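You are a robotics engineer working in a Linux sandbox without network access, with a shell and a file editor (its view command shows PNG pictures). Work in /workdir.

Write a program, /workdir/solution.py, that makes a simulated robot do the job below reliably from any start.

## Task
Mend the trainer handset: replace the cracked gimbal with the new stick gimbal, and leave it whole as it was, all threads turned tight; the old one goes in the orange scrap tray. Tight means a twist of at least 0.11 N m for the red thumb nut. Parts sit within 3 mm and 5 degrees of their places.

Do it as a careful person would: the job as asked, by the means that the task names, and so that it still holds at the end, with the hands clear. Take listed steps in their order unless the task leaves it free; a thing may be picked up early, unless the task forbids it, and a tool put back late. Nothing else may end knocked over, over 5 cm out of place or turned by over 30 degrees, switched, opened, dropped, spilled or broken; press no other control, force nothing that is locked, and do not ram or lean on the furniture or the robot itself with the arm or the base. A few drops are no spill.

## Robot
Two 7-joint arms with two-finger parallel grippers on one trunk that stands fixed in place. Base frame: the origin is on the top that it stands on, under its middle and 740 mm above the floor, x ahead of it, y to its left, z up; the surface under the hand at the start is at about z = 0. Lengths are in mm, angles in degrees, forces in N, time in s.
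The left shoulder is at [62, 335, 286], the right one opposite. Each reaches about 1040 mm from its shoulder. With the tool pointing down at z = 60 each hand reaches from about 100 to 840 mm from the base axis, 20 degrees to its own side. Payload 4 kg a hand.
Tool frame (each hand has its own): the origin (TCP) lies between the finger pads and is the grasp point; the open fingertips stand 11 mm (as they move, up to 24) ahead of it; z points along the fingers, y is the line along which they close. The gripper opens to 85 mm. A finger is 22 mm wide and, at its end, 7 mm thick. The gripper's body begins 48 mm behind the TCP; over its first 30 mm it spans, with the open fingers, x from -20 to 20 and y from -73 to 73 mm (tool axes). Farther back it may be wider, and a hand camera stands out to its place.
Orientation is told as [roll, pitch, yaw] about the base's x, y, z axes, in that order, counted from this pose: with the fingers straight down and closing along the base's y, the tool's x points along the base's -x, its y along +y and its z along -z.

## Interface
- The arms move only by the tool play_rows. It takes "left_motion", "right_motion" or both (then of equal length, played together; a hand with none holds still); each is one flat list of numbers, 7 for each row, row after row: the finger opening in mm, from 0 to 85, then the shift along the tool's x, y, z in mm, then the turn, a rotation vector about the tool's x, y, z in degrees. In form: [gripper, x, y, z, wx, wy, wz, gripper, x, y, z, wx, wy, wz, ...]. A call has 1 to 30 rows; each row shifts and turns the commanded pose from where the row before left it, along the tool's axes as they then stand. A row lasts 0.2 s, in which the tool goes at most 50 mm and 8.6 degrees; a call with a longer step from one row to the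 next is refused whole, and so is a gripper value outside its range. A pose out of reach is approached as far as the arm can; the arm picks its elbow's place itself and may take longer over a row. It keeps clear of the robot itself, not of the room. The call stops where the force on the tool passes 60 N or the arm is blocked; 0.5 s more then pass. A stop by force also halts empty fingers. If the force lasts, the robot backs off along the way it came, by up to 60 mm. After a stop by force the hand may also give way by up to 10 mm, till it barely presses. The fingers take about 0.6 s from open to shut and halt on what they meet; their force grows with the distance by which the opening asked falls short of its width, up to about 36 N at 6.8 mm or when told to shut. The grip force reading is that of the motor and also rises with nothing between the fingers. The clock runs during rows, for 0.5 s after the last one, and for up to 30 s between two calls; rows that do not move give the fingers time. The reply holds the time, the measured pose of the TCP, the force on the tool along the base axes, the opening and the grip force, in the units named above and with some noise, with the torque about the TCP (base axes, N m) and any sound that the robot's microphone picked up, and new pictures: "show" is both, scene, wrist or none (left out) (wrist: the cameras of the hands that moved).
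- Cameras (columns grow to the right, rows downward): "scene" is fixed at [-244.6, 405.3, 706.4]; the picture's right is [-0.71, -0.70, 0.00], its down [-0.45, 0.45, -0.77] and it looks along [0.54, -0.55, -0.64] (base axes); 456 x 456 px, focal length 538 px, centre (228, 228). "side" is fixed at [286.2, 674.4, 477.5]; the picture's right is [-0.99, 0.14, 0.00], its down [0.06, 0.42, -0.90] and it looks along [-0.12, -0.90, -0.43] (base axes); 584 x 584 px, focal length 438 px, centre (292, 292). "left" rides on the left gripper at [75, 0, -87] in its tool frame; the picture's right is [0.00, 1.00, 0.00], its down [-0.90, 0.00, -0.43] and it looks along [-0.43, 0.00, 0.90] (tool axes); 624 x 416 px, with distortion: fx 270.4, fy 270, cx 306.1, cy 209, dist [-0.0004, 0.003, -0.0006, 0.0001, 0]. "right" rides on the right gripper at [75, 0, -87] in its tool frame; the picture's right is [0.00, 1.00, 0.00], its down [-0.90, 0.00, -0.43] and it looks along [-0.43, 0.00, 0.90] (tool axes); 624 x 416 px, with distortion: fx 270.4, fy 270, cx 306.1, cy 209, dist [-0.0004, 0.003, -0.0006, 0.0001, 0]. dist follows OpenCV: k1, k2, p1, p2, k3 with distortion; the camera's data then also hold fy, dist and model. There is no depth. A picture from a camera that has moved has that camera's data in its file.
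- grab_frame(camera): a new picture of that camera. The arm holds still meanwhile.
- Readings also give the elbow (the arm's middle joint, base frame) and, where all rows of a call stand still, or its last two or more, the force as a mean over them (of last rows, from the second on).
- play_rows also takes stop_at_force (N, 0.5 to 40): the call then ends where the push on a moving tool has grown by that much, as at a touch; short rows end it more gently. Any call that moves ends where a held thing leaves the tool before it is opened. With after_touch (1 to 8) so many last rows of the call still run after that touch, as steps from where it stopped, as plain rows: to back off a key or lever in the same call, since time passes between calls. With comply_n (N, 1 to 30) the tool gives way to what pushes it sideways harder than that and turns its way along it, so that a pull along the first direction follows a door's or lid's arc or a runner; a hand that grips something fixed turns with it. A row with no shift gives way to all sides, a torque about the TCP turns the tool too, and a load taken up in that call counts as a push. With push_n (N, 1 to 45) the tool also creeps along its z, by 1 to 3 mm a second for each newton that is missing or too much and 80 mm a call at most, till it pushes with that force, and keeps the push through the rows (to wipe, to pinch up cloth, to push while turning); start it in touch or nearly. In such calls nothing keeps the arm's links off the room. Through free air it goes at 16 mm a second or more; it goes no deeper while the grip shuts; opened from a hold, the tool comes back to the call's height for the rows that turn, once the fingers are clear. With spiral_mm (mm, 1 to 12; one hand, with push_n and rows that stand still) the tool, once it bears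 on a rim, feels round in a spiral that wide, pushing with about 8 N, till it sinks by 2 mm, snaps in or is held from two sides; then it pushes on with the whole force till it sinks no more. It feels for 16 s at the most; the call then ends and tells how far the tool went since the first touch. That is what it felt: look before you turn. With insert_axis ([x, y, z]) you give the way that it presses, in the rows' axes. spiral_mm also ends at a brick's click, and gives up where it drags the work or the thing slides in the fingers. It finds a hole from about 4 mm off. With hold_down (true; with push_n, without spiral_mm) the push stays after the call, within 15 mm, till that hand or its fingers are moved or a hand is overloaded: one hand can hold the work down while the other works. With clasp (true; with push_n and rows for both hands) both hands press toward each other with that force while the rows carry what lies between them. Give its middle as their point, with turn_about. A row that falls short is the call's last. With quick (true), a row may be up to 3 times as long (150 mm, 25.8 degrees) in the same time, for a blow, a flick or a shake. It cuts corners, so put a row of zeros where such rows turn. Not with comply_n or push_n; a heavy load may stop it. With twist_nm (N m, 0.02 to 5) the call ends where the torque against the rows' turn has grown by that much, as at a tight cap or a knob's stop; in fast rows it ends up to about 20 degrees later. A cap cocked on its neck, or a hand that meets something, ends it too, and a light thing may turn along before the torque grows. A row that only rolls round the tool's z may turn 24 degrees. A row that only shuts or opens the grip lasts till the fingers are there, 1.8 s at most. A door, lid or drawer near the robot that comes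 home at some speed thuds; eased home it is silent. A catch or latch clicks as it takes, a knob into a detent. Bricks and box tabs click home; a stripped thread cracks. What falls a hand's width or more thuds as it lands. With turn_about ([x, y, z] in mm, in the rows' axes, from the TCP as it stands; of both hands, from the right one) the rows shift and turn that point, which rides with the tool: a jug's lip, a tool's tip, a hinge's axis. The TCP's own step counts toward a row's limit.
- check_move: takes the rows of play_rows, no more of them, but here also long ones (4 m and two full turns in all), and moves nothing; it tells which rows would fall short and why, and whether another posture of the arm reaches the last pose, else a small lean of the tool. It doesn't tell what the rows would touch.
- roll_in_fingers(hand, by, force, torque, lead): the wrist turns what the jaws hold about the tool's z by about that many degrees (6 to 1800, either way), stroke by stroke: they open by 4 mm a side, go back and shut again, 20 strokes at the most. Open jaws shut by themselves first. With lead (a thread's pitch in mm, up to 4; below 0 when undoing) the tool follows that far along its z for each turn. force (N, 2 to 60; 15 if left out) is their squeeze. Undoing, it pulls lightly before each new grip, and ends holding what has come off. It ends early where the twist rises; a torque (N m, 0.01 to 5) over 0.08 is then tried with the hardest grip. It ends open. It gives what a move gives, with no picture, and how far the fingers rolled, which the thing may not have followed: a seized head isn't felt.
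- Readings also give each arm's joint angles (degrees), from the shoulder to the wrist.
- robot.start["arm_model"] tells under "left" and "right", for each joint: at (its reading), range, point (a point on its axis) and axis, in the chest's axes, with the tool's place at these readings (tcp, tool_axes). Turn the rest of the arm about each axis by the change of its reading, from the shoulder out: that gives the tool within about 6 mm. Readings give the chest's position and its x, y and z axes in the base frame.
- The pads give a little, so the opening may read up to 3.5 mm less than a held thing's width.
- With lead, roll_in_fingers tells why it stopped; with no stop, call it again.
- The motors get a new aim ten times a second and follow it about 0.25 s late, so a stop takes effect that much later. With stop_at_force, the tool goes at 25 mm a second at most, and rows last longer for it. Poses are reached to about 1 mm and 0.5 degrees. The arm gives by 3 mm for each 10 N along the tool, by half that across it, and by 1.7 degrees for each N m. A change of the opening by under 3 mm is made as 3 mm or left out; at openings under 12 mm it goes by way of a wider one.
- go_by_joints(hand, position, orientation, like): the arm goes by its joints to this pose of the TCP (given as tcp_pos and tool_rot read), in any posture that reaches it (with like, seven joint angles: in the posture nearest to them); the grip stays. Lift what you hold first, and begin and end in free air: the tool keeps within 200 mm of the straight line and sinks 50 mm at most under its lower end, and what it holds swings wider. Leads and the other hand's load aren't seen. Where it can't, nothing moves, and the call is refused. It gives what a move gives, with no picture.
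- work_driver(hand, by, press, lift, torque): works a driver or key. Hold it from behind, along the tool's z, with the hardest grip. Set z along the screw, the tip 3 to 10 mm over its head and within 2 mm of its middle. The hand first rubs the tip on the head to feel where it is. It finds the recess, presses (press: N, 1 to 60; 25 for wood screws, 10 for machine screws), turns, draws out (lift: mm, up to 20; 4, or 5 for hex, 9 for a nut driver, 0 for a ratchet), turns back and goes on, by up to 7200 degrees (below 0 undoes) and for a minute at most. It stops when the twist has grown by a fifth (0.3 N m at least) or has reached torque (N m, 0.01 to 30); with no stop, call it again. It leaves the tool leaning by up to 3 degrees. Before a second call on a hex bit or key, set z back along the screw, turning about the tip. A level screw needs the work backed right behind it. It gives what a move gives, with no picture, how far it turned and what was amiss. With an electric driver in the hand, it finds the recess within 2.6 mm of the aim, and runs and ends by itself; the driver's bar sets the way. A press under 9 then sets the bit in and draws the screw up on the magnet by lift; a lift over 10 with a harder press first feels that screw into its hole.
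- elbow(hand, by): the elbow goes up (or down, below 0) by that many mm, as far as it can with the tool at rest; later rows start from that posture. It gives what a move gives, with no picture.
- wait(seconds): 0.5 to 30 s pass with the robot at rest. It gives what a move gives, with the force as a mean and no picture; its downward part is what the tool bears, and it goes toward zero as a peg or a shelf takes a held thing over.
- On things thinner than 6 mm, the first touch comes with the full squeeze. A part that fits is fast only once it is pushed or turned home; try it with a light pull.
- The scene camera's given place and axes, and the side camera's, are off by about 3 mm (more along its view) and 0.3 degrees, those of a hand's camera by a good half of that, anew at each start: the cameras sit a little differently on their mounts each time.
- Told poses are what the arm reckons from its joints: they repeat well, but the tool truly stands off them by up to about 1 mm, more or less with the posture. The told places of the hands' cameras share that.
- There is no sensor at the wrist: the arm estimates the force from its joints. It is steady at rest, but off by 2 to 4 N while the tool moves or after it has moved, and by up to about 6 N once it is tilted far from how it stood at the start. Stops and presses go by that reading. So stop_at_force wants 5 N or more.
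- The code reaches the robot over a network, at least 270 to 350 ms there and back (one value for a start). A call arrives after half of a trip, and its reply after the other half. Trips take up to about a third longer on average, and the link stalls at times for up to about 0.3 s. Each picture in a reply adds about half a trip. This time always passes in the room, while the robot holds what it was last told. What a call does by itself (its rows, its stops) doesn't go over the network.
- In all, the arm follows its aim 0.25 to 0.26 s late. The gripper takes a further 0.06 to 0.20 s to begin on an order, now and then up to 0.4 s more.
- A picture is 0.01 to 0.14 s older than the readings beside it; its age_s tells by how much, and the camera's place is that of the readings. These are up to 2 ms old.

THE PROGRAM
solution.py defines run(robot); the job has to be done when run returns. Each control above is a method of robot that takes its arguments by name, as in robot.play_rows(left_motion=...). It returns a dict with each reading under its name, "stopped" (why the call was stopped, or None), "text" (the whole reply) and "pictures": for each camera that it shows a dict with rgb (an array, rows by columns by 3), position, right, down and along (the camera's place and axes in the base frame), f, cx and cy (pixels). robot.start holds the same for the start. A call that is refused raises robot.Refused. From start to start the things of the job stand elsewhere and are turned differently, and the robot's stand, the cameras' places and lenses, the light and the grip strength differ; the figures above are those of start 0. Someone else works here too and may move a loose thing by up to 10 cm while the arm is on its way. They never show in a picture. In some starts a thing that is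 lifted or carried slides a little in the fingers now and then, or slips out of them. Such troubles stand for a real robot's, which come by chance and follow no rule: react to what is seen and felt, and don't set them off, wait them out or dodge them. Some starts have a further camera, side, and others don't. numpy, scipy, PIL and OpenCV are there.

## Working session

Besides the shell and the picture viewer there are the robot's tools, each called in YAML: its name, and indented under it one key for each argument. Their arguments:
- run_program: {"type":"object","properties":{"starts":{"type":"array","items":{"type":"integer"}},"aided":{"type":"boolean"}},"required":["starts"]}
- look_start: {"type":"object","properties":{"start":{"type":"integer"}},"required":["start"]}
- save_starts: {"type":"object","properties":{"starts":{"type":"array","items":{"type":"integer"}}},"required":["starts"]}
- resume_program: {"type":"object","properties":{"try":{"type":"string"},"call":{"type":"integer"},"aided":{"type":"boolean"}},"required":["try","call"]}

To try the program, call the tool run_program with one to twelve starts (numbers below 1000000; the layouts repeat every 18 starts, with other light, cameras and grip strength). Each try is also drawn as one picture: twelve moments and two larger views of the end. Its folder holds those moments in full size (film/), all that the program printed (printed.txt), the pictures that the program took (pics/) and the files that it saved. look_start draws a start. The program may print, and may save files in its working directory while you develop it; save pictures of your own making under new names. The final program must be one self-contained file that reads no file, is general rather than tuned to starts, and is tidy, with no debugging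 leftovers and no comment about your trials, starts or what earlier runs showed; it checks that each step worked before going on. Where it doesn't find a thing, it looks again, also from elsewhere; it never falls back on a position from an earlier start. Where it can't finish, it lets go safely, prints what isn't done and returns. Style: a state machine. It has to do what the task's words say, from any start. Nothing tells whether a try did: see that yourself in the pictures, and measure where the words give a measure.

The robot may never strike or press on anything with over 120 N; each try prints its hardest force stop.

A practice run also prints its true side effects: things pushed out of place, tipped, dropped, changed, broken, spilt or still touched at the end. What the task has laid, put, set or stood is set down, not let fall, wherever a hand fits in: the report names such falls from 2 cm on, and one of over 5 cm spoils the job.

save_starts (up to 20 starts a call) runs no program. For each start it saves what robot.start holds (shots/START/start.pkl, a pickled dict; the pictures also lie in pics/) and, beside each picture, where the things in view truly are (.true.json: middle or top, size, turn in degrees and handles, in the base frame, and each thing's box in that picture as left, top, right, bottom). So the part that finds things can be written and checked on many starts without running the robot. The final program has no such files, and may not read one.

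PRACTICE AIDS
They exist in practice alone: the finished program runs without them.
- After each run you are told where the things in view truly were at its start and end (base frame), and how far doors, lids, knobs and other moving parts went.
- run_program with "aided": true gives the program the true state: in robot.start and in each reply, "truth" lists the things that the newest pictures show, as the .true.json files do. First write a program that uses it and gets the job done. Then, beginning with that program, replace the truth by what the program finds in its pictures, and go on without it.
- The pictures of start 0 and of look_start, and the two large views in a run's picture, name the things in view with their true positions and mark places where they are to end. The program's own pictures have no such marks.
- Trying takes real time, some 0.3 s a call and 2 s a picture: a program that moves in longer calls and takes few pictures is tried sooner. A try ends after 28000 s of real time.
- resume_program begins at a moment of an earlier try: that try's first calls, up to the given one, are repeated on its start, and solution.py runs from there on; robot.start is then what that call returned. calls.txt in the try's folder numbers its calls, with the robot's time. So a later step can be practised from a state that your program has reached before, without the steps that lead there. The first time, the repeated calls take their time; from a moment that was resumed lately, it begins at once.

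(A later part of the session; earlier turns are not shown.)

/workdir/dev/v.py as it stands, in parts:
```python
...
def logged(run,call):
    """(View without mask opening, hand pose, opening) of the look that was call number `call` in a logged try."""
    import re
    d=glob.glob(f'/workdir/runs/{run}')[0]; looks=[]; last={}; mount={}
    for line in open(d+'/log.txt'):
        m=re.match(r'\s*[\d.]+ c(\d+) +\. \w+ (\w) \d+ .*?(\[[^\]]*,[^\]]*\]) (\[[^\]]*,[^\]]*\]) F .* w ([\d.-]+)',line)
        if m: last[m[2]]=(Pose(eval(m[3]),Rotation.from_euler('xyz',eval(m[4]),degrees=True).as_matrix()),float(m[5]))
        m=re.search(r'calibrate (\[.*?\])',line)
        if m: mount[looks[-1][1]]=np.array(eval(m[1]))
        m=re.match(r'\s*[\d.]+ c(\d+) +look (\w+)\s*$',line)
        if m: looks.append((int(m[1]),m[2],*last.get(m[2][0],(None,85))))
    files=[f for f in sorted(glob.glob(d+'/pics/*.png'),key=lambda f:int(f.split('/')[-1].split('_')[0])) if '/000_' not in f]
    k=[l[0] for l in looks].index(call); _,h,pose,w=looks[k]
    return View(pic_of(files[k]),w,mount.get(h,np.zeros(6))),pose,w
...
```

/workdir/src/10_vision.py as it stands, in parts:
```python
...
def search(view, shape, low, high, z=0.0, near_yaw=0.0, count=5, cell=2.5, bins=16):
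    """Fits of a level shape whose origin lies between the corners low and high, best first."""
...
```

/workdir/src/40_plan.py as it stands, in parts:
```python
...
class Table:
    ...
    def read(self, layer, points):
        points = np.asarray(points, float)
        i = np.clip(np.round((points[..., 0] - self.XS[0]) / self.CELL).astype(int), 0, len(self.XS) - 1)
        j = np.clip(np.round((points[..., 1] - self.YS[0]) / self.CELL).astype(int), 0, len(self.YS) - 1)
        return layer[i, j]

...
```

```bash
cd /workdir && grep -n "UNDO_NUTS" runs/016_start0/log.txt | head -3; awk '/===== UNDO_NUTS/{f=1} f' runs/016_start0/log.txt | cut -c1-200 | sed -n 1,175p | grep -v "TRUE \(stick\|crack\|orange\|blue\)" | sed 's/  */ /g' | head -150
```

```text
56:  63.0 c19 ===== UNDO_NUTS real 74
178: 214.1 c76 ===== UNDO_NUTS real 304
223: 247.7 c95 ===== UNDO_NUTS real 352
 63.0 c19 ===== UNDO_NUTS real 74
 63.0 c19 plan -> (31.17,right,<0.0 0.0 68.7 y-90.0>,<295.0 175.0 -38.0 y-27.0>)
 63.0 c19 unscrew thumb nut
 63.0 c19 approach right thumb nut <0.0 0.0 27.3 y-87.6>
 63.0 c19 travel right <223.4 -119.2 150.0 y-127.8>
 64.7 c20 . play r 1 [255.7, -78.5, 150.7] [0.0, 0.0, 12.1] F [0.6, -0.8, -0.4] M -0.17 w 85.1 j3 -5 j7 138 
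 72.7 c21 . go_b r 0 [223.4, -118.8, 150.0] [0.1, -0.1, -127.7] F [-0.6, 0.1, -0.2] M 0.09 w 85.1 j3 2 j7 1 
 74.4 c22 . play r 1 [223.4, -118.8, 149.9] [0.1, -0.1, -127.6] F [-0.7, 0.0, -0.2] M 0.09 w 31.9 j3 2 j7 1 
 74.4 c23 look right
 74.4 c23 fit CLOSED <256.1 -80.3 0.0 y-40.2> d [-0.1 -0.2 0. ] [ 0. 0. -0.] score 0.99 seen 0.71
 78.1 c24 . play r 12 [12] [222.9, -119.2, 90.3] [0.1, -0.1, -127.6] F [-2.7, -1.2, -0.7] M 0.17 w 31.9 j3 -2 j7 -1 
 78.1 c25 look right
 78.1 c25 fit CLOSED <256.4 -80.1 0.0 y-40.2> d [0.1 0.3 0. ] [0. 0. 0.] score 0.98 seen 0.67
 79.6 c26 . play r 1 [12] [222.9, -119.3, 90.4] [0.1, -0.1, -127.6] F [-2.8, -1.4, -0.6] M 0.18 w 31.9 j3 -2 j7 -1 
 81.5 c27 . play r 5 [12] [223.1, -119.3, 68.3] [0.1, -0.2, -127.6] F [-0.8, -1.7, 0.8] M 0.14 w 31.9 j3 -1 j7 -1 
 81.5 c27 turn_nut thumb nut -140.00 280.00
 82.6 c28 . play r 1 [223.2, -119.1, 68.6] [0.1, -0.1, -127.6] F [-0.8, -1.8, 0.8] M 0.13 w 31.9 j3 -1 j7 -1 
 82.6 c29 look right
 82.6 c29 fit CLOSED <256.6 -80.1 0.0 y-40.2> d [0.1 0.2 0. ] [ 0. 0. -0.] score 0.98 seen 0.62
 86.4 c30 . play r 12 [223.1, -119.5, 67.8] [-0.2, -0.1, 91.8] F [0.0, -1.5, -0.3] M -0.02 w 31.9 j3 37 j7 -99 
 87.7 c31 . play r 1 [223.5, -118.8, 68.1] [-0.2, -0.2, 92.0] F [-0.6, -0.7, 0.5] M -0.04 w 22.0 j3 37 j7 -99 
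 93.3 c32 . play r 24 [222.9, -119.1, 68.6] [0.2, -0.1, 12.2] F [-0.5, 0.1, 0.0] M -0.05 w 22.0 j3 -40 j7 94 
 93.3 c32 turn_nut -> (280.01,None)
 93.3 c32 turn_nut thumb nut -140.00 280.00
 94.6 c33 . play r 1 [222.9, -119.1, 68.5] [0.2, -0.1, 12.1] F [-0.6, 0.2, -0.3] M -0.07 w 31.7 j3 -40 j7 94 
 94.6 c34 look right
 94.6 c34 TRUE handset faceplate [256.0, -80.0, 48.0] y-40.0 t0
 94.6 c34 TRUE red thumb nut [223.0, -119.0, 49.0] y-120.0 t0
 94.6 c34 TRUE red thumb nut [289.0, -41.0, 48.0] y-40.0 t0
 94.6 c34 fit CLOSED <256.3 -80.6 0.0 y-40.2> d [ 0.1 -0.6 0. ] [ 0. 0. -0.] score 0.98 seen 0.56
 100.8 c35 . play r 24 [223.0, -118.6, 68.7] [0.3, 0.1, 92.0] F [0.8, -1.0, 0.9] M 0.02 w 31.7 j3 38 j7 -98 
 102.1 c36 . play r 1 [223.2, -118.9, 68.4] [0.0, -0.1, 92.2] F [1.7, -0.4, 1.0] M -0.05 w 21.1 j3 38 j7 -98 
 107.8 c37 . play r 24 [223.2, -119.0, 69.1] [0.0, -0.3, 12.3] F [0.3, 0.2, 1.8] M 0.03 w 20.5 j3 -40 j7 94 
 107.8 c37 turn_nut -> (279.81,None)
 107.8 c37 turn_nut thumb nut -140.00 280.00
 109.0 c38 . play r 1 [223.2, -119.0, 69.1] [0.0, -0.3, 12.1] F [-0.1, 0.5, 1.7] M 0.03 w 32.3 j3 -40 j7 94 
 109.0 c39 look right
 109.0 c39 TRUE red thumb nut [224.0, -119.0, 50.0] y168.0 t0
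 109.0 c39 fit CLOSED <256.4 -80.4 0.0 y-40.1> d [-0.1 0.2 0. ] [0. 0. 0.1] score 0.97 seen 0.57
 115.2 c40 . play r 24 [222.9, -119.3, 69.1] [-0.1, 0.0, 92.0] F [-0.4, -0.1, 1.3] M 0.09 w 32.3 j3 38 j7 -99 
 116.6 c41 . play r 1 [223.1, -119.3, 69.0] [0.0, 0.1, 92.2] F [-0.8, -0.3, 2.9] M 0.1 w 21.1 j3 38 j7 -99 
 122.2 c42 . play r 24 [223.1, -120.1, 69.9] [0.1, -0.1, 12.6] F [-2.6, -1.3, 0.1] M 0.13 w 20.5 j3 -40 j7 96 
 122.2 c42 turn_nut -> (280.48,None)
 122.2 c42 turn_nut thumb nut -140.00 280.00
 123.5 c43 . play r 1 [223.3, -118.6, 69.8] [0.1, 0.0, 12.2] F [-0.1, -0.4, 0.3] M -0.02 w 32.3 j3 -40 j7 95 
 123.5 c44 look right
 123.5 c44 TRUE handset faceplate [257.0, -81.0, 48.0] y-40.0 t0
 123.5 c44 TRUE red thumb nut [224.0, -120.0, 50.0] y80.0 t0
 123.5 c44 TRUE red thumb nut [289.0, -42.0, 48.0] y-40.0 t0
 123.5 c44 fit CLOSED <256.8 -81.0 0.0 y-39.8> d [ 0.7 -0.2 0. ] [0. 0. 0.3] score 0.98 seen 0.55
 129.7 c45 . play r 24 [223.0, -119.4, 70.0] [-0.1, -0.3, 92.0] F [-2.1, 0.2, 0.3] M 0.01 w 32.3 j3 38 j7 -98 
 131.1 c46 . play r 1 [223.0, -119.5, 69.9] [-0.1, -0.3, 92.2] F [-2.5, 0.2, 0.1] M 0.02 w 21.6 j3 38 j7 -98 
 136.7 c47 . play r 24 [223.5, -119.2, 70.4] [0.0, -0.2, 12.4] F [1.0, -1.8, 0.2] M -0.02 w 20.5 j3 -40 j7 95 
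 136.7 c47 turn_nut -> (280.07,None)
 136.7 c47 turn_nut thumb nut -140.00 280.00
 137.9 c48 . play r 1 [223.9, -119.3, 70.6] [0.0, -0.2, 12.3] F [1.2, -1.5, -0.2] M -0.02 w 32.3 j3 -40 j7 95 
 137.9 c49 look right
 137.9 c49 TRUE red thumb nut [223.0, -119.0, 51.0] y-10.0 t0
 137.9 c49 fit CLOSED <256.2 -80.7 0.0 y-40.1> d [-0.7 -0.1 0. ] [ 0. 0. -0.3] score 0.97 seen 0.57
 144.1 c50 . play r 24 [223.2, -118.8, 70.3] [0.2, 0.1, 92.1] F [-0.2, -0.5, 0.6] M 0.06 w 32.3 j3 39 j7 -99 
 145.5 c51 . play r 1 [223.3, -118.9, 70.3] [0.2, 0.1, 92.3] F [-0.2, -0.3, 1.0] M 0.07 w 21.6 j3 38 j7 -99 
 151.2 c52 . play r 24 [223.1, -119.4, 70.9] [0.0, -0.3, 12.3] F [-0.5, -0.9, 0.2] M -0.05 w 20.5 j3 -40 j7 95 
 151.2 c52 turn_nut -> (279.85,None)
 151.2 c52 turn_nut thumb nut -140.00 280.00
 152.8 c53 . play r 1 [223.1, -119.4, 70.8] [0.0, -0.3, 12.2] F [-0.4, -0.7, -0.1] M -0.07 w 32.3 j3 -40 j7 95 
 152.8 c54 look right
 152.8 c54 TRUE red thumb nut [223.0, -119.0, 51.0] y-100.0 t0
 152.8 c54 fit CLOSED <256.0 -80.6 0.0 y-40.1> d [-0.2 -0.1 0. ] [ 0. 0. -0.] score 0.96 seen 0.57
 158.9 c55 . play r 24 [223.0, -119.5, 71.2] [0.1, 0.2, 92.2] F [0.5, -1.6, 0.6] M -0.02 w 32.3 j3 38 j7 -100 
 160.2 c56 . play r 1 [223.0, -119.2, 70.9] [0.1, 0.2, 92.3] F [-0.9, -1.4, 1.8] M 0.01 w 21.1 j3 38 j7 -100 
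 165.8 c57 . play r 24 [223.1, -119.4, 71.7] [0.1, -0.2, 12.5] F [-1.0, -1.5, 0.7] M 0.09 w 20.5 j3 -40 j7 96 
 165.8 c57 turn_nut -> (280.22,None)
 165.8 c57 turn_nut thumb nut -140.00 280.00
 167.0 c58 . play r 1 [223.1, -119.3, 71.6] [0.1, -0.2, 12.3] F [-0.5, -1.0, 0.2] M 0.09 w 32.3 j3 -40 j7 96 
 167.0 c59 look right
 167.0 c59 TRUE red thumb nut [223.0, -119.0, 52.0] y170.0 t0
 167.0 c59 fit CLOSED <256.4 -80.7 0.0 y-40.1> d [0.3 0.2 0. ] [0. 0. 0.] score 0.96 seen 0.57
 173.1 c60 . play r 24 [223.1, -118.8, 71.8] [0.0, 0.1, 92.1] F [-0.2, -0.1, 1.0] M 0.06 w 32.3 j3 39 j7 -100 
 174.4 c61 . play r 1 [223.1, -119.2, 71.7] [-0.1, 0.2, 92.2] F [-0.7, -0.1, 1.1] M 0.01 w 21.6 j3 39 j7 -100 
 180.0 c62 . play r 24 [223.5, -119.4, 72.2] [0.2, 0.0, 12.2] F [0.4, -0.4, 1.0] M -0.01 w 20.5 j3 -40 j7 96 
 180.0 c62 turn_nut -> (280.22,None)
 180.0 c62 turn_nut thumb nut -140.00 280.00
 181.3 c63 . play r 1 [223.5, -119.3, 72.1] [0.2, 0.0, 12.1] F [0.6, -0.3, 0.8] M -0.02 w 32.3 j3 -40 j7 96 
 181.3 c64 look right
 181.3 c64 TRUE red thumb nut [223.0, -119.0, 53.0] y79.0 t0
 181.3 c64 fit CLOSED <256.1 -80.6 0.0 y-40.1> d [-0.3 -0. 0. ] [ 0. 0. -0.] score 0.95 seen 0.57
 187.4 c65 . play r 24 [223.6, -119.3, 72.6] [0.0, 0.0, 91.9] F [0.4, -1.1, -0.9] M 0.0 w 32.3 j3 39 j7 -100 
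 188.7 c66 . play r 1 [223.4, -119.2, 72.7] [0.0, 0.0, 92.2] F [0.3, -1.0, -0.6] M -0.01 w 21.1 j3 39 j7 -100 
 194.6 c67 . play r 24 [223.4, -119.1, 73.5] [0.1, -0.1, 12.2] F [0.0, -1.3, 0.1] M 0.05 w 20.5 j3 -41 j7 96 
 194.6 c67 turn_nut -> (280.00,None)
 194.6 c67 turn_nut thumb nut -140.00 280.00
 196.0 c68 . play r 1 [223.3, -119.1, 73.5] [0.1, 0.0, 12.3] F [-0.1, -1.1, 0.3] M 0.07 w 32.3 j3 -41 j7 96 
 196.0 c69 look right
 196.0 c69 TRUE red thumb nut [223.0, -119.0, 53.0] y-10.0 t0
 196.0 c69 fit CLOSED <256.1 -80.7 0.0 y-40.1> d [ 0.1 -0.1 0. ] [ 0. 0. -0.] score 0.98 seen 0.57
 202.2 c70 . play r 24 [224.0, -118.8, 73.0] [0.1, 0.1, 92.0] F [0.8, -1.9, -0.3] M -0.04 w 32.3 j3 38 j7 -101 
 203.7 c71 . play r 1 [223.8, -119.1, 73.1] [0.1, 0.1, 92.1] F [0.3, -1.2, 0.5] M 0.02 w 21.1 j3 38 j7 -101 
 209.3 c72 . play r 24 [223.8, -119.1, 72.6] [0.2, -0.2, 11.8] F [-1.8, 0.5, -0.1] M -0.21 w 20.9 j3 -40 j7 96 
 209.3 c72 turn_nut -> (279.68,None)
 209.3 c72 turn_nut thumb nut -140.00 140.00
 210.6 c73 . play r 1 [223.6, -119.3, 73.0] [-0.2, -0.1, 12.2] F [-1.1, -0.8, -0.7] M 0.02 w 31.7 j3 -40 j7 96 
 210.6 c74 look right
 210.6 c74 TRUE handset faceplate [197.0, -166.0, 48.0] y154.0 t0
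 210.6 c74 TRUE red thumb nut [219.0, -120.0, 53.0] y165.0 t0
 210.6 c74 TRUE red thumb nut [175.0, -212.0, 48.0] y154.0 t0
 210.6 c74 fit CLOSED <257.7 -78.8 0.0 y-40.0> d [-0. 2.5 0. ] [0. 0. 0.2] score 0.02 seen 0.57
 210.6 c74 spot handset (.) [256.1 -80.7 0. ] 140.00
 210.6 c74 spot -> True
 210.6 c74 !! the handset has moved
 210.6 c74 !! the handset has moved
 210.6 c74 recover
 212.6 c75 . play r 1 [223.6, -119.1, 73.0] [-0.2, -0.1, 12.2] F [-1.2, -0.8, -0.7] M 0.01 w 43.6 j3 -40 j7 96 
 214.1 c76 . play r 3 [223.3, -118.7, 149.5] [-0.1, -0.2, 12.2] F [1.4, -0.6, -0.3] M -0.06 w 43.6 j3 -58 j7 114 
 214.1 c76 ===== UNDO_NUTS real 304
 214.1 c76 unscrew thumb nut
 214.1 c76 approach right thumb nut <0.0 0.0 27.3 y78.2>
 214.1 c76 travel right <219.5 -120.1 150.0 y-127.2>
 221.0 c77 . go_b r 0 [219.6, -119.8, 150.4] [0.0, -0.2, -127.0] F [-0.4, 0.3, -0.1] M -0.05 w 43.6 j3 -2 j7 -0 
 222.4 c78 . play r 1 [219.6, -119.8, 150.3] [0.0, -0.2, -127.5] F [0.0, 0.3, -0.1] M 0.01 w 31.7 j3 -2 j7 -0 
 222.4 c79 look right
 222.4 c79 fit CLOSED <197.2 -166.8 0.0 y154.6> d [0. 0.7 0. ] [0. 0. 0.] score 0.99 seen 0.67
 226.0 c80 . play r 11 [12] [218.6, -120.9, 95.3] [0.0, -0.3, -127.4] F [-0.6, -1.3, -0.1] M 0.14 w 31.7 j3 1 j7 0 
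 226.0 c81 look right
 226.0 c81 fit CLOSED <197.4 -166.4 0.0 y154.6> d [ 0. -0.4 0. ] [ 0. 0. -0.] score 0.96 seen 0.57
 227.6 c82 . play r 1 [12] [219.1, -119.9, 95.9] [0.0, -0.2, -127.5] F [-0.7, -1.0, -0.1] M 0.11 w 31.7 j3 1 j7 0 
 229.4 c83 . play r 5 [12] [218.9, -120.5, 73.0] [0.0, -0.3, -127.5] F [-0.4, -0.8, 0.1] M 0.18 w 31.7 j3 0 j7 0 
 229.4 c83 turn_nut thumb nut -140.00 140.00
 230.5 c84 . play r 1 [219.1, -120.3, 73.4] [0.0, -0.2, -127.5] F [-0.4, -0.8, 0.1] M 0.18 w 31.7 j3 0 j7 0 
 230.5 c85 look right
 230.5 c85 fit CLOSED <197.6 -166.4 0.0 y154.5> d [-0.2 -0.1 0. ] [ 0. 0. -0.] score 0.91 seen 0.49
 234.2 c86 . play r 12 [219.0, -120.5, 73.2] [0.1, -0.1, 92.6] F [-0.7, -0.1, 0.6] M 0.01 w 31.7 j3 41 j7 -98 
 235.6 c87 . play r 1 [219.4, -120.3, 73.2] [0.1, 0.0, 92.8] F [0.0, -0.7, 1.4] M -0.03 w 20.5 j3 41 j7 -97 
 238.8 c88 . play r 12 [219.6, -120.4, 73.1] [0.1, -0.1, -127.7] F [0.0, -2.4, 0.3] M -0.37 w 20.9 j3 0 j7 -0 
 238.8 c88 turn_nut -> (139.44,None)
 240.5 c89 . play r 4 [219.4, -120.0, 80.7] [0.0, -0.1, -127.2] F [-0.3, -1.1, -1.1] M -0.07 w 20.5 j3 -0 j7 0 
 240.5 c90 look right
 240.5 c90 TRUE handset faceplate [268.0, -110.0, 48.0] y-76.0 t0
 240.5 c90 TRUE red thumb nut [219.0, -121.0, 61.0] y-59.0 t0
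 240.5 c90 TRUE red thumb nut [317.0, -97.0, 48.0] y-76.0 t0
 240.5 c90 fit CLOSED <198.2 -165.1 4.6 y155.1 t3.9> d [ 0. -1.4 4.6] [3.1 2.3 0.6] score 0.10 seen 0.47
 242.7 c91 . play r 4 [218.6, -120.1, 72.8] [0.1, -0.1, -127.2] F [-0.4, -2.5, -2.0] M 0.13 w 20.5 j3 -0 j7 -0 
 242.7 c91 turn_nut thumb nut -140.00 280.00
 244.1 c92 . play r 1 [218.9, -119.9, 72.9] [0.0, -0.1, -127.2] F [0.2, -2.3, 0.1] M 0.11 w 32.3 j3 -0 j7 0 
 244.1 c93 look right
 244.1 c93 TRUE handset faceplate [268.0, -109.0, 48.0] y-76.0 t0
 244.1 c93 TRUE red thumb nut [218.0, -121.0, 53.0] y-59.0 t0
 244.1 c93 fit CLOSED <199.0 -168.5 0.0 y154.5> d [-2.1 1.3 0. ] [ 0. 0. -0.] score 0.07 seen 0.51
 244.1 c93 spot handset (.) [ 197.6 -166.4 0. ] 140.00
 244.1 c93 spot -> True
 244.1 c93 !! the handset has moved
```

```bash
cd /workdir && cat > dev/lg.py <<'E'
import sys,re
# usage: lg.py run from to [drop-regex]
run,a,b=sys.argv[1],int(sys.argv[2]),int(sys.argv[3]); drop=sys.argv[4] if len(sys.argv)>4 else None
for l in open(f'/workdir/runs/{run}/log.txt'):
    m=re.match(r'\s*[\d.]+ c(\d+) ',l)
    if m and a<=int(m[1])<=b:
        l=re.sub(r' +',' ',l.strip()); l=l.split(' ',1)[1]
        if drop and re.search(drop,l): continue
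        l=re.sub(r' j3 -?\d+ j7 -?\d+','',l).replace(', ',' ').replace('. play ','').replace('handset faceplate','plate').replace('red thumb ','').replace('.0 ',' ').replace('.0]',']').replace('score ','s').replace('seen ','v')
        print(l[:190])
E
python dev/lg.py 016_start0 94 140 'TRUE (stick|crack|orange|blue)|look|travel|approach' | head -50; python - <<'E'
import re,glob
for run in ['016_start13','016_start5','016_start1','016_start2']:
    L=open(f'/workdir/runs/{run}/log.txt').read().split('===== UNDO_NUTS')[1].split('===== LIFT')[0]
    for part in L.split('unscrew thumb')[1:]:
        part=part.split('park')[0]; out=[]
        for l in part.split('\n'):
            m=re.search(r'TRUE red thumb nut \[(.*?), (.*?), (.*?)\] y(\S+)',l)
            if m and float(m[3])>48.5: out.append('z%d y%d'%(float(m[3]),float(m[4])))
            m=re.search(r'play \w (24|12) +\[.*, (.*?)\] \[.*F \[.*, (.*?)\] M (\S+) w (2[0-2]\S+)',l)
            if m: out.append('| h%s F%s M%s'%(m[2],m[3],m[4]))
        print(run,' '.join(out[-14:]))
E
```

```text
c94 r 1 [218.8 -120 72.8] [0 -0.1 -127.2] F [0.2 -2.3 0.2] M 0.11 w 44.4
c95 r 3 [219.2 -119.8 150.8] [0 0.1 -127.2] F [-1 -2.6 0.4] M -0.14 w 44.4
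c95 ===== UNDO_NUTS real 352
c95 plan -> (35.63,right,<0 0 68.7 y-90.0>,<265 145 -38 y-56.1>)
c95 unscrew thumb nut
c96 . go_b r 0 [218.6 -122.3 150] [0 -0.1 -127.2] F [-0.2 -2.3 0] M -0.14 w 44.4
c97 r 1 [218.6 -122.2 150.1] [0 -0.1 -127.2] F [-0.2 -2.4 0] M -0.12 w 32.3
c98 fit CLOSED <267.4 -109.8 0 y-76.1> d [ 0. -0.3 0. ] [0. 0. 0.] s1.00 v0.71
c99 r 11 [12] [218.1 -122.4 95.1] [0 -0.2 -127.2] F [0.6 -1.4 -1] M 0.15 w 32.3
c100 fit CLOSED <267.9 -109.6 0 y-76.1> d [-0.1 0.5 0. ] [ 0. 0. -0.] s0.97 v0.71
c101 r 1 [12] [218.1 -122.3 95.4] [0 -0.1 -127.2] F [0.6 -1.4 -1] M 0.16 w 32.3
c102 r 5 [12] [218.3 -122.3 73.2] [0 -0.2 -127.2] F [0.4 -0.5 0.4] M 0.17 w 32.3
c102 turn_nut thumb nut -140.00 140.00
c103 r 1 [218.5 -122 73.6] [0 -0.1 -127.2] F [0.4 -0.5 0.4] M 0.17 w 32.3
c104 fit CLOSED <267.7 -109.7 0 y-76.1> d [ 0.1 -0.2 0. ] [ 0. 0. -0.] s0.94 v0.71
c105 r 12 [218.4 -122 73.3] [0.1 0.2 92.4] F [0.9 -2.4 -0.9] M -0.11 w 32.3
c106 r 1 [218 -122.1 73.4] [0.2 0.2 92.7] F [-0.5 -2.1 -0.8] M 0 w 20.5
c107 r 12 [218 -121.8 73.3] [-0.2 -0.2 -127.5] F [1.5 0.8 1.4] M -0.19 w 20.9
c107 turn_nut -> (139.97,None)
c108 r 4 [218.3 -121.9 80.6] [-0.1 -0.2 -127.2] F [-0.2 -0.9 -1.3] M -0.21 w 20.5
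c109 TRUE plate [177 -93 48] y54 t0
c109 TRUE nut [217 -123 61] y73 t0
c109 TRUE nut [135 -63 48] y54 t0
c109 fit CLOSED <267.1 -109.7 1.4 y-76.3 t5.6> d [-0.1 -0.5 1.4] [-4.5 3.3 -0.2] s0.07 v0.71
c110 r 4 [218.6 -122 73] [-0.2 -0.3 -127.3] F [2.1 0.6 -1.1] M 0.03 w 20.5
c110 turn_nut thumb nut -140.00 280.00
c111 r 1 [218.5 -122 73] [-0.2 0.2 -127.3] F [-0.3 -0.1 -0.1] M 0.03 w 32.3
c112 TRUE plate [176 -93 48] y54 t0
c112 TRUE nut [218 -123 53] y73 t0
c112 fit CLOSED <267.4 -110.1 0 y-75.3> d [ 0.3 -0.4 0. ] [0. 0. 0.8] s0.04 v0.71
c112 spot handset (.) [ 267.7 -109.7 0. ] 140.00
c112 spot -> True
c112 !! the handset has moved
c112 !! the handset has moved
c112 recover
c113 r 1 [218.5 -122 73] [-0.2 0.2 -127.3] F [-0.4 0 -0.2] M 0.02 w 44.4
c114 r 3 [218.1 -122.2 150] [-0.2 0.4 -127.4] F [1.1 -1.6 1.2] M -0.06 w 44.4
c114 ===== UNDO_NUTS real 392
c114 plan -> (42.94,right,<0 0 68.7 y-90.0>,<295 115 -38 y52.5>)
c114 unscrew thumb nut
c115 . go_b r 0 [218 -123.6 150.1] [-0.2 0.2 -127.4] F [1.5 -1.2 0.6] M 0.01 w 44.4
c116 r 1 [218.1 -123.4 150.2] [-0.2 0.2 -127.3] F [1.5 -1.2 0.6] M 0 w 32.3
c117 fit CLOSED <176.2 -93.9 0 y54.2> d [-0.4 -0. 0. ] [0. 0. 0.1] s0.97 v0.62
c118 r 11 [12] [217.7 -123.6 95.2] [-0.2 0.2 -127.3] F [-0.5 -2.1 1.5] M 0.14 w 32.3
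c119 fit CLOSED <176.4 -93.6 0 y54.2> d [ 0.4 -0. 0. ] [ 0. 0. -0.] s0.97 v0.58
c120 r 1 [12] [217.7 -123.6 95.4] [-0.2 0.2 -127.3] F [-0.5 -2.1 1.5] M 0.13 w 32.3
c121 r 5 [12] [217.3 -123.4 73.3] [-0.2 0.2 -127.3] F [0.6 0.3 -0.5] M 0.15 w 32.3
c121 turn_nut thumb nut -140.00 140.00
c122 r 1 [217.4 -123.4 73.6] [-0.2 0.2 -127.3] F [0.5 0.3 -0.4] M 0.15 w 32.3
c123 fit CLOSED <176.4 -93.7 0 y54.1> d [-0.1 -0. 0. ] [ 0. 0. -0.] s0.92 v0.53
016_start13 z51 y-73 | h71.7 F0.3 M-0.11 z51 y-164 | h72.5 F-0.1 M0.01 z52 y107 | h72.8 F0.7 M0.04 z53 y16 | h73.0 F0.2 M-0.08 z53 y-74 | h73.5 F1.2 M-0.03 z53 y-164 | h72.9 F-1.1 M0.01 z60 y-36 z60 y-36
016_start13 | h70.6 F-1.0 M0.19 z51 y-59 | h71.2 F-1.9 M-0.11 z51 y-149 | h71.7 F0.0 M-0.02 z52 y120 | h72.2 F1.3 M-0.04 z53 y31 | h73.6 F0.7 M0.01 z53 y-59 | h73.0 F-0.4 M-0.1 z53 y-148 | h73.0 F-1.3 M-0.02 z60 y-7
016_start5 | h70.7 F-0.5 M-0.07 z51 y-43 | h71.5 F-0.9 M-0.03 z51 y-127 | h72.4 F-0.7 M-0.21 z52 y152 | h72.5 F1.2 M0.0 z53 y73 | h72.9 F1.5 M-0.06 z53 y-2 | h73.6 F1.7 M-0.01 z53 y-84 | h73.2 F1.3 M0.05 z60 y56
016_start5 | h70.8 F0.7 M-0.08 z51 y-45 | h71.9 F2.4 M-0.19 z51 y-126 | h72.4 F-0.2 M-0.02 z52 y155 | h72.8 F0.6 M-0.18 z53 y80 | h73.3 F1.2 M-0.25 z53 y-8 | h73.2 F-0.6 M-0.06 z53 y-88 | h72.9 F0.5 M-0.11 z60 y51
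016_start1 z49 y149 z49 y13 z50 y-122 z50 y103 z51 y-33 z51 y-168 z52 y56 z52 y-79 z53 y147 z53 y11 z53 y-123 z60 y-8 z60 y-8
016_start1 | h70.9 F0.0 M-0.02 z51 y-32 | h71.4 F1.1 M-0.05 z51 y-122 | h72.1 F1.7 M-0.19 z52 y149 | h72.8 F0.9 M-0.02 z53 y59 | h73.3 F0.5 M0.01 z53 y-32 | h73.6 F3.5 M0.25 z53 y-112 | h73.1 F-0.7 M0.03 z60 y29
016_start2 | h71.1 F-0.2 M0.02 z51 y150 | h71.6 F1.1 M0.12 z51 y69 | h71.9 F-0.4 M0.05 z52 y-10 | h72.7 F0.2 M0.02 z53 y-84 | h72.8 F0.2 M0.03 z53 y-172 | h72.9 F-0.3 M-0.02 z53 y108 | h73.3 F0.4 M0.09 z60 y-113
016_start2 | h71.1 F0.1 M0.01 z51 y148 | h71.6 F0.1 M-0.02 z51 y58 | h71.8 F-0.3 M-0.04 z52 y-32 | h72.9 F1.8 M0.05 z53 y-122 | h73.3 F1.0 M0.03 z53 y147 | h72.7 F0.2 M-0.06 z53 y66 | h73.0 F0.2 M0.02 z60 y-154
```

```bash
cd /workdir && grep -l roll_in runs/*/calls.txt | head; for r in $(grep -l roll_in runs/*/calls.txt | head -8); do d=$(dirname $r); echo "== $d"; grep roll_in $r | cut -c1-170 | head -5; grep -i "roll" $d/printed.txt | cut -c1-330 | head -4; done
```

```text
runs/003_start0/calls.txt
runs/004_start0/calls.txt
runs/005_start0/calls.txt
runs/007_start0/calls.txt
runs/008_start0/calls.txt
runs/010_start5/calls.txt
== runs/003_start0
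51 141.6 s roll_in_fingers
t: 141.6 | left_tcp_pos: [222.8, -119.0, 68.9] | left_tool_rot: [-0.5, 0.2, 179.7] | left_force: [0.9, -1.5, 1.6] | left_mean force: [0.83, -1.43, 1.61] | left_torque: [0.32, -0.03, 0.04] | left_grip_width: 32.8 | left_finger_force: 0.1 | left_joint angles: [78.9, 39.8, 13.5, 98.4, -11.9, 43.6, -59.4] | fingers rolled: -720.0 | 
{'stopped': None, 't': 141.6, 'chest position': [0.0, 0.1, 285.9], 'chest axes': [[1.0, 0.0, 0.0], [0.0, 1.0, 0.0], [0.0, 0.0, 1.0]], 'fingers rolled': -720.0, 'strokes': 5}
== runs/004_start0
51 141.6 s roll_in_fingers
53 217.8 s roll_in_fingers
55 285.5 s roll_in_fingers
t: 217.8 | left_tcp_pos: [224.1, -121.0, 71.0] | left_tool_rot: [-0.3, 0.6, -60.5] | left_force: [0.5, -0.6, 1.6] | left_mean force: [0.4, -0.59, 1.57] | left_torque: [0.27, -0.07, 0.13] | left_grip_width: 32.3 | left_finger_force: 0.0 | left_joint angles: [93.6, 44.1, 38.5, 98.4, -34.5, 50.6, -159.6] | fingers rolled: -840.0 | 
{'stopped': None, 't': 217.8, 'fingers rolled': -840.0, 'strokes': 6}
t: 285.5 | left_tcp_pos: [222.2, -120.8, 78.3] | left_tool_rot: [-0.5, 0.1, -60.0] | left_force: [0.3, -0.7, 0.6] | left_torque: [0.15, 0.1, 0.05] | left_grip_width: 20.5 | left_finger_force: 36.3 | left_joint angles: [93.0, 42.5, 37.0, 98.7, -32.7, 50.1, -161.5] | fingers rolled: -720.0 | strokes: 5 | stopped: it has come off i
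{'stopped': 'it has come off its thread and is still held', 't': 285.5, 'fingers rolled': -720.0, 'strokes': 5}
== runs/005_start0
51 141.6 s roll_in_fingers
53 217.8 s roll_in_fingers
55 285.5 s roll_in_fingers
== runs/007_start0
51 141.6 s roll_in_fingers
53 217.8 s roll_in_fingers
55 285.5 s roll_in_fingers
== runs/008_start0
51 141.6 s roll_in_fingers
53 217.8 s roll_in_fingers
55 285.5 s roll_in_fingers
== runs/010_start5
12 36.3 s roll_in_fingers
14 48.2 s roll_in_fingers
16 58.5 s roll_in_fingers
roll 0.12 (36.3, [324.1, 29.7, 67.6], [-0.1, -0.1, 112.0], [-1.02, 1.55, -0.78], 0.2, 31.4) {'stopped': 'the twist at the wrist rose to the torque asked for', 'stops so far': 1, 'fingers rolled': 67.0, 'strokes': 3}
roll 0.2 (48.2, [324.0, 29.4, 67.7], [0.0, -0.1, 95.4], [-0.18, 0.71, -0.85], 0.25, 31.4) {'stopped': 'the twist at the wrist rose to the torque asked for', 'stops so far': 1, 'fingers rolled': 11.0, 'strokes': 2}
roll 0.3 (58.5, [321.9, 29.0, 68.2], [-0.2, -0.1, -24.7], [-1.74, 0.68, -0.31], 0.08, 31.4) {'stopped': None, 'stops so far': 1, 'fingers rolled': 120.0, 'strokes': 2}
```

```bash
cd /workdir && grep -n "=====\|!!" runs/016_start13/log.txt | awk '!s[$0]++' | cut -c1-110 | sed 's/  */ /g' | uniq -f2 | tail -32
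```

```text
1: 0.0 c0 ===== SURVEY real 0
26: 24.3 c10 ===== MAKE_ROOM real 32
29: 24.3 c10 ===== INSPECT real 33
56: 60.3 c19 ===== UNDO_NUTS real 66
310: 398.8 c154 ===== LIFT_PLATE real 601
341: 430.0 c170 ===== SCRAP_OLD real 635
388: 466.8 c190 ===== FIT_NEW real 677
437: 501.0 c210 ===== FIT_PLATE real 717
486: 537.7 c230 ===== DO_UP_NUTS real 761
684: 708.5 c324 !! a thumb nut is not tight yet
688: 711.1 c326 ===== DO_UP_NUTS real 1041
757: 748.4 c359 !! a thumb nut is not tight yet
761: 751.1 c361 ===== DO_UP_NUTS real 1117
825: 788.6 c394 !! a thumb nut is not tight yet
829: 791.4 c396 ===== DO_UP_NUTS real 1198
895: 828.7 c429 !! a thumb nut is not tight yet
899: 831.5 c431 ===== DO_UP_NUTS real 1262
1157:1024.7 c549 !! a thumb nut does not come down
1161:1027.3 c551 ===== DO_UP_NUTS real 1580
1237:1082.1 c590 !! a thumb nut is not tight yet
1241:1084.7 c592 ===== DO_UP_NUTS real 1697
1307:1121.8 c625 !! a thumb nut is not tight yet
```

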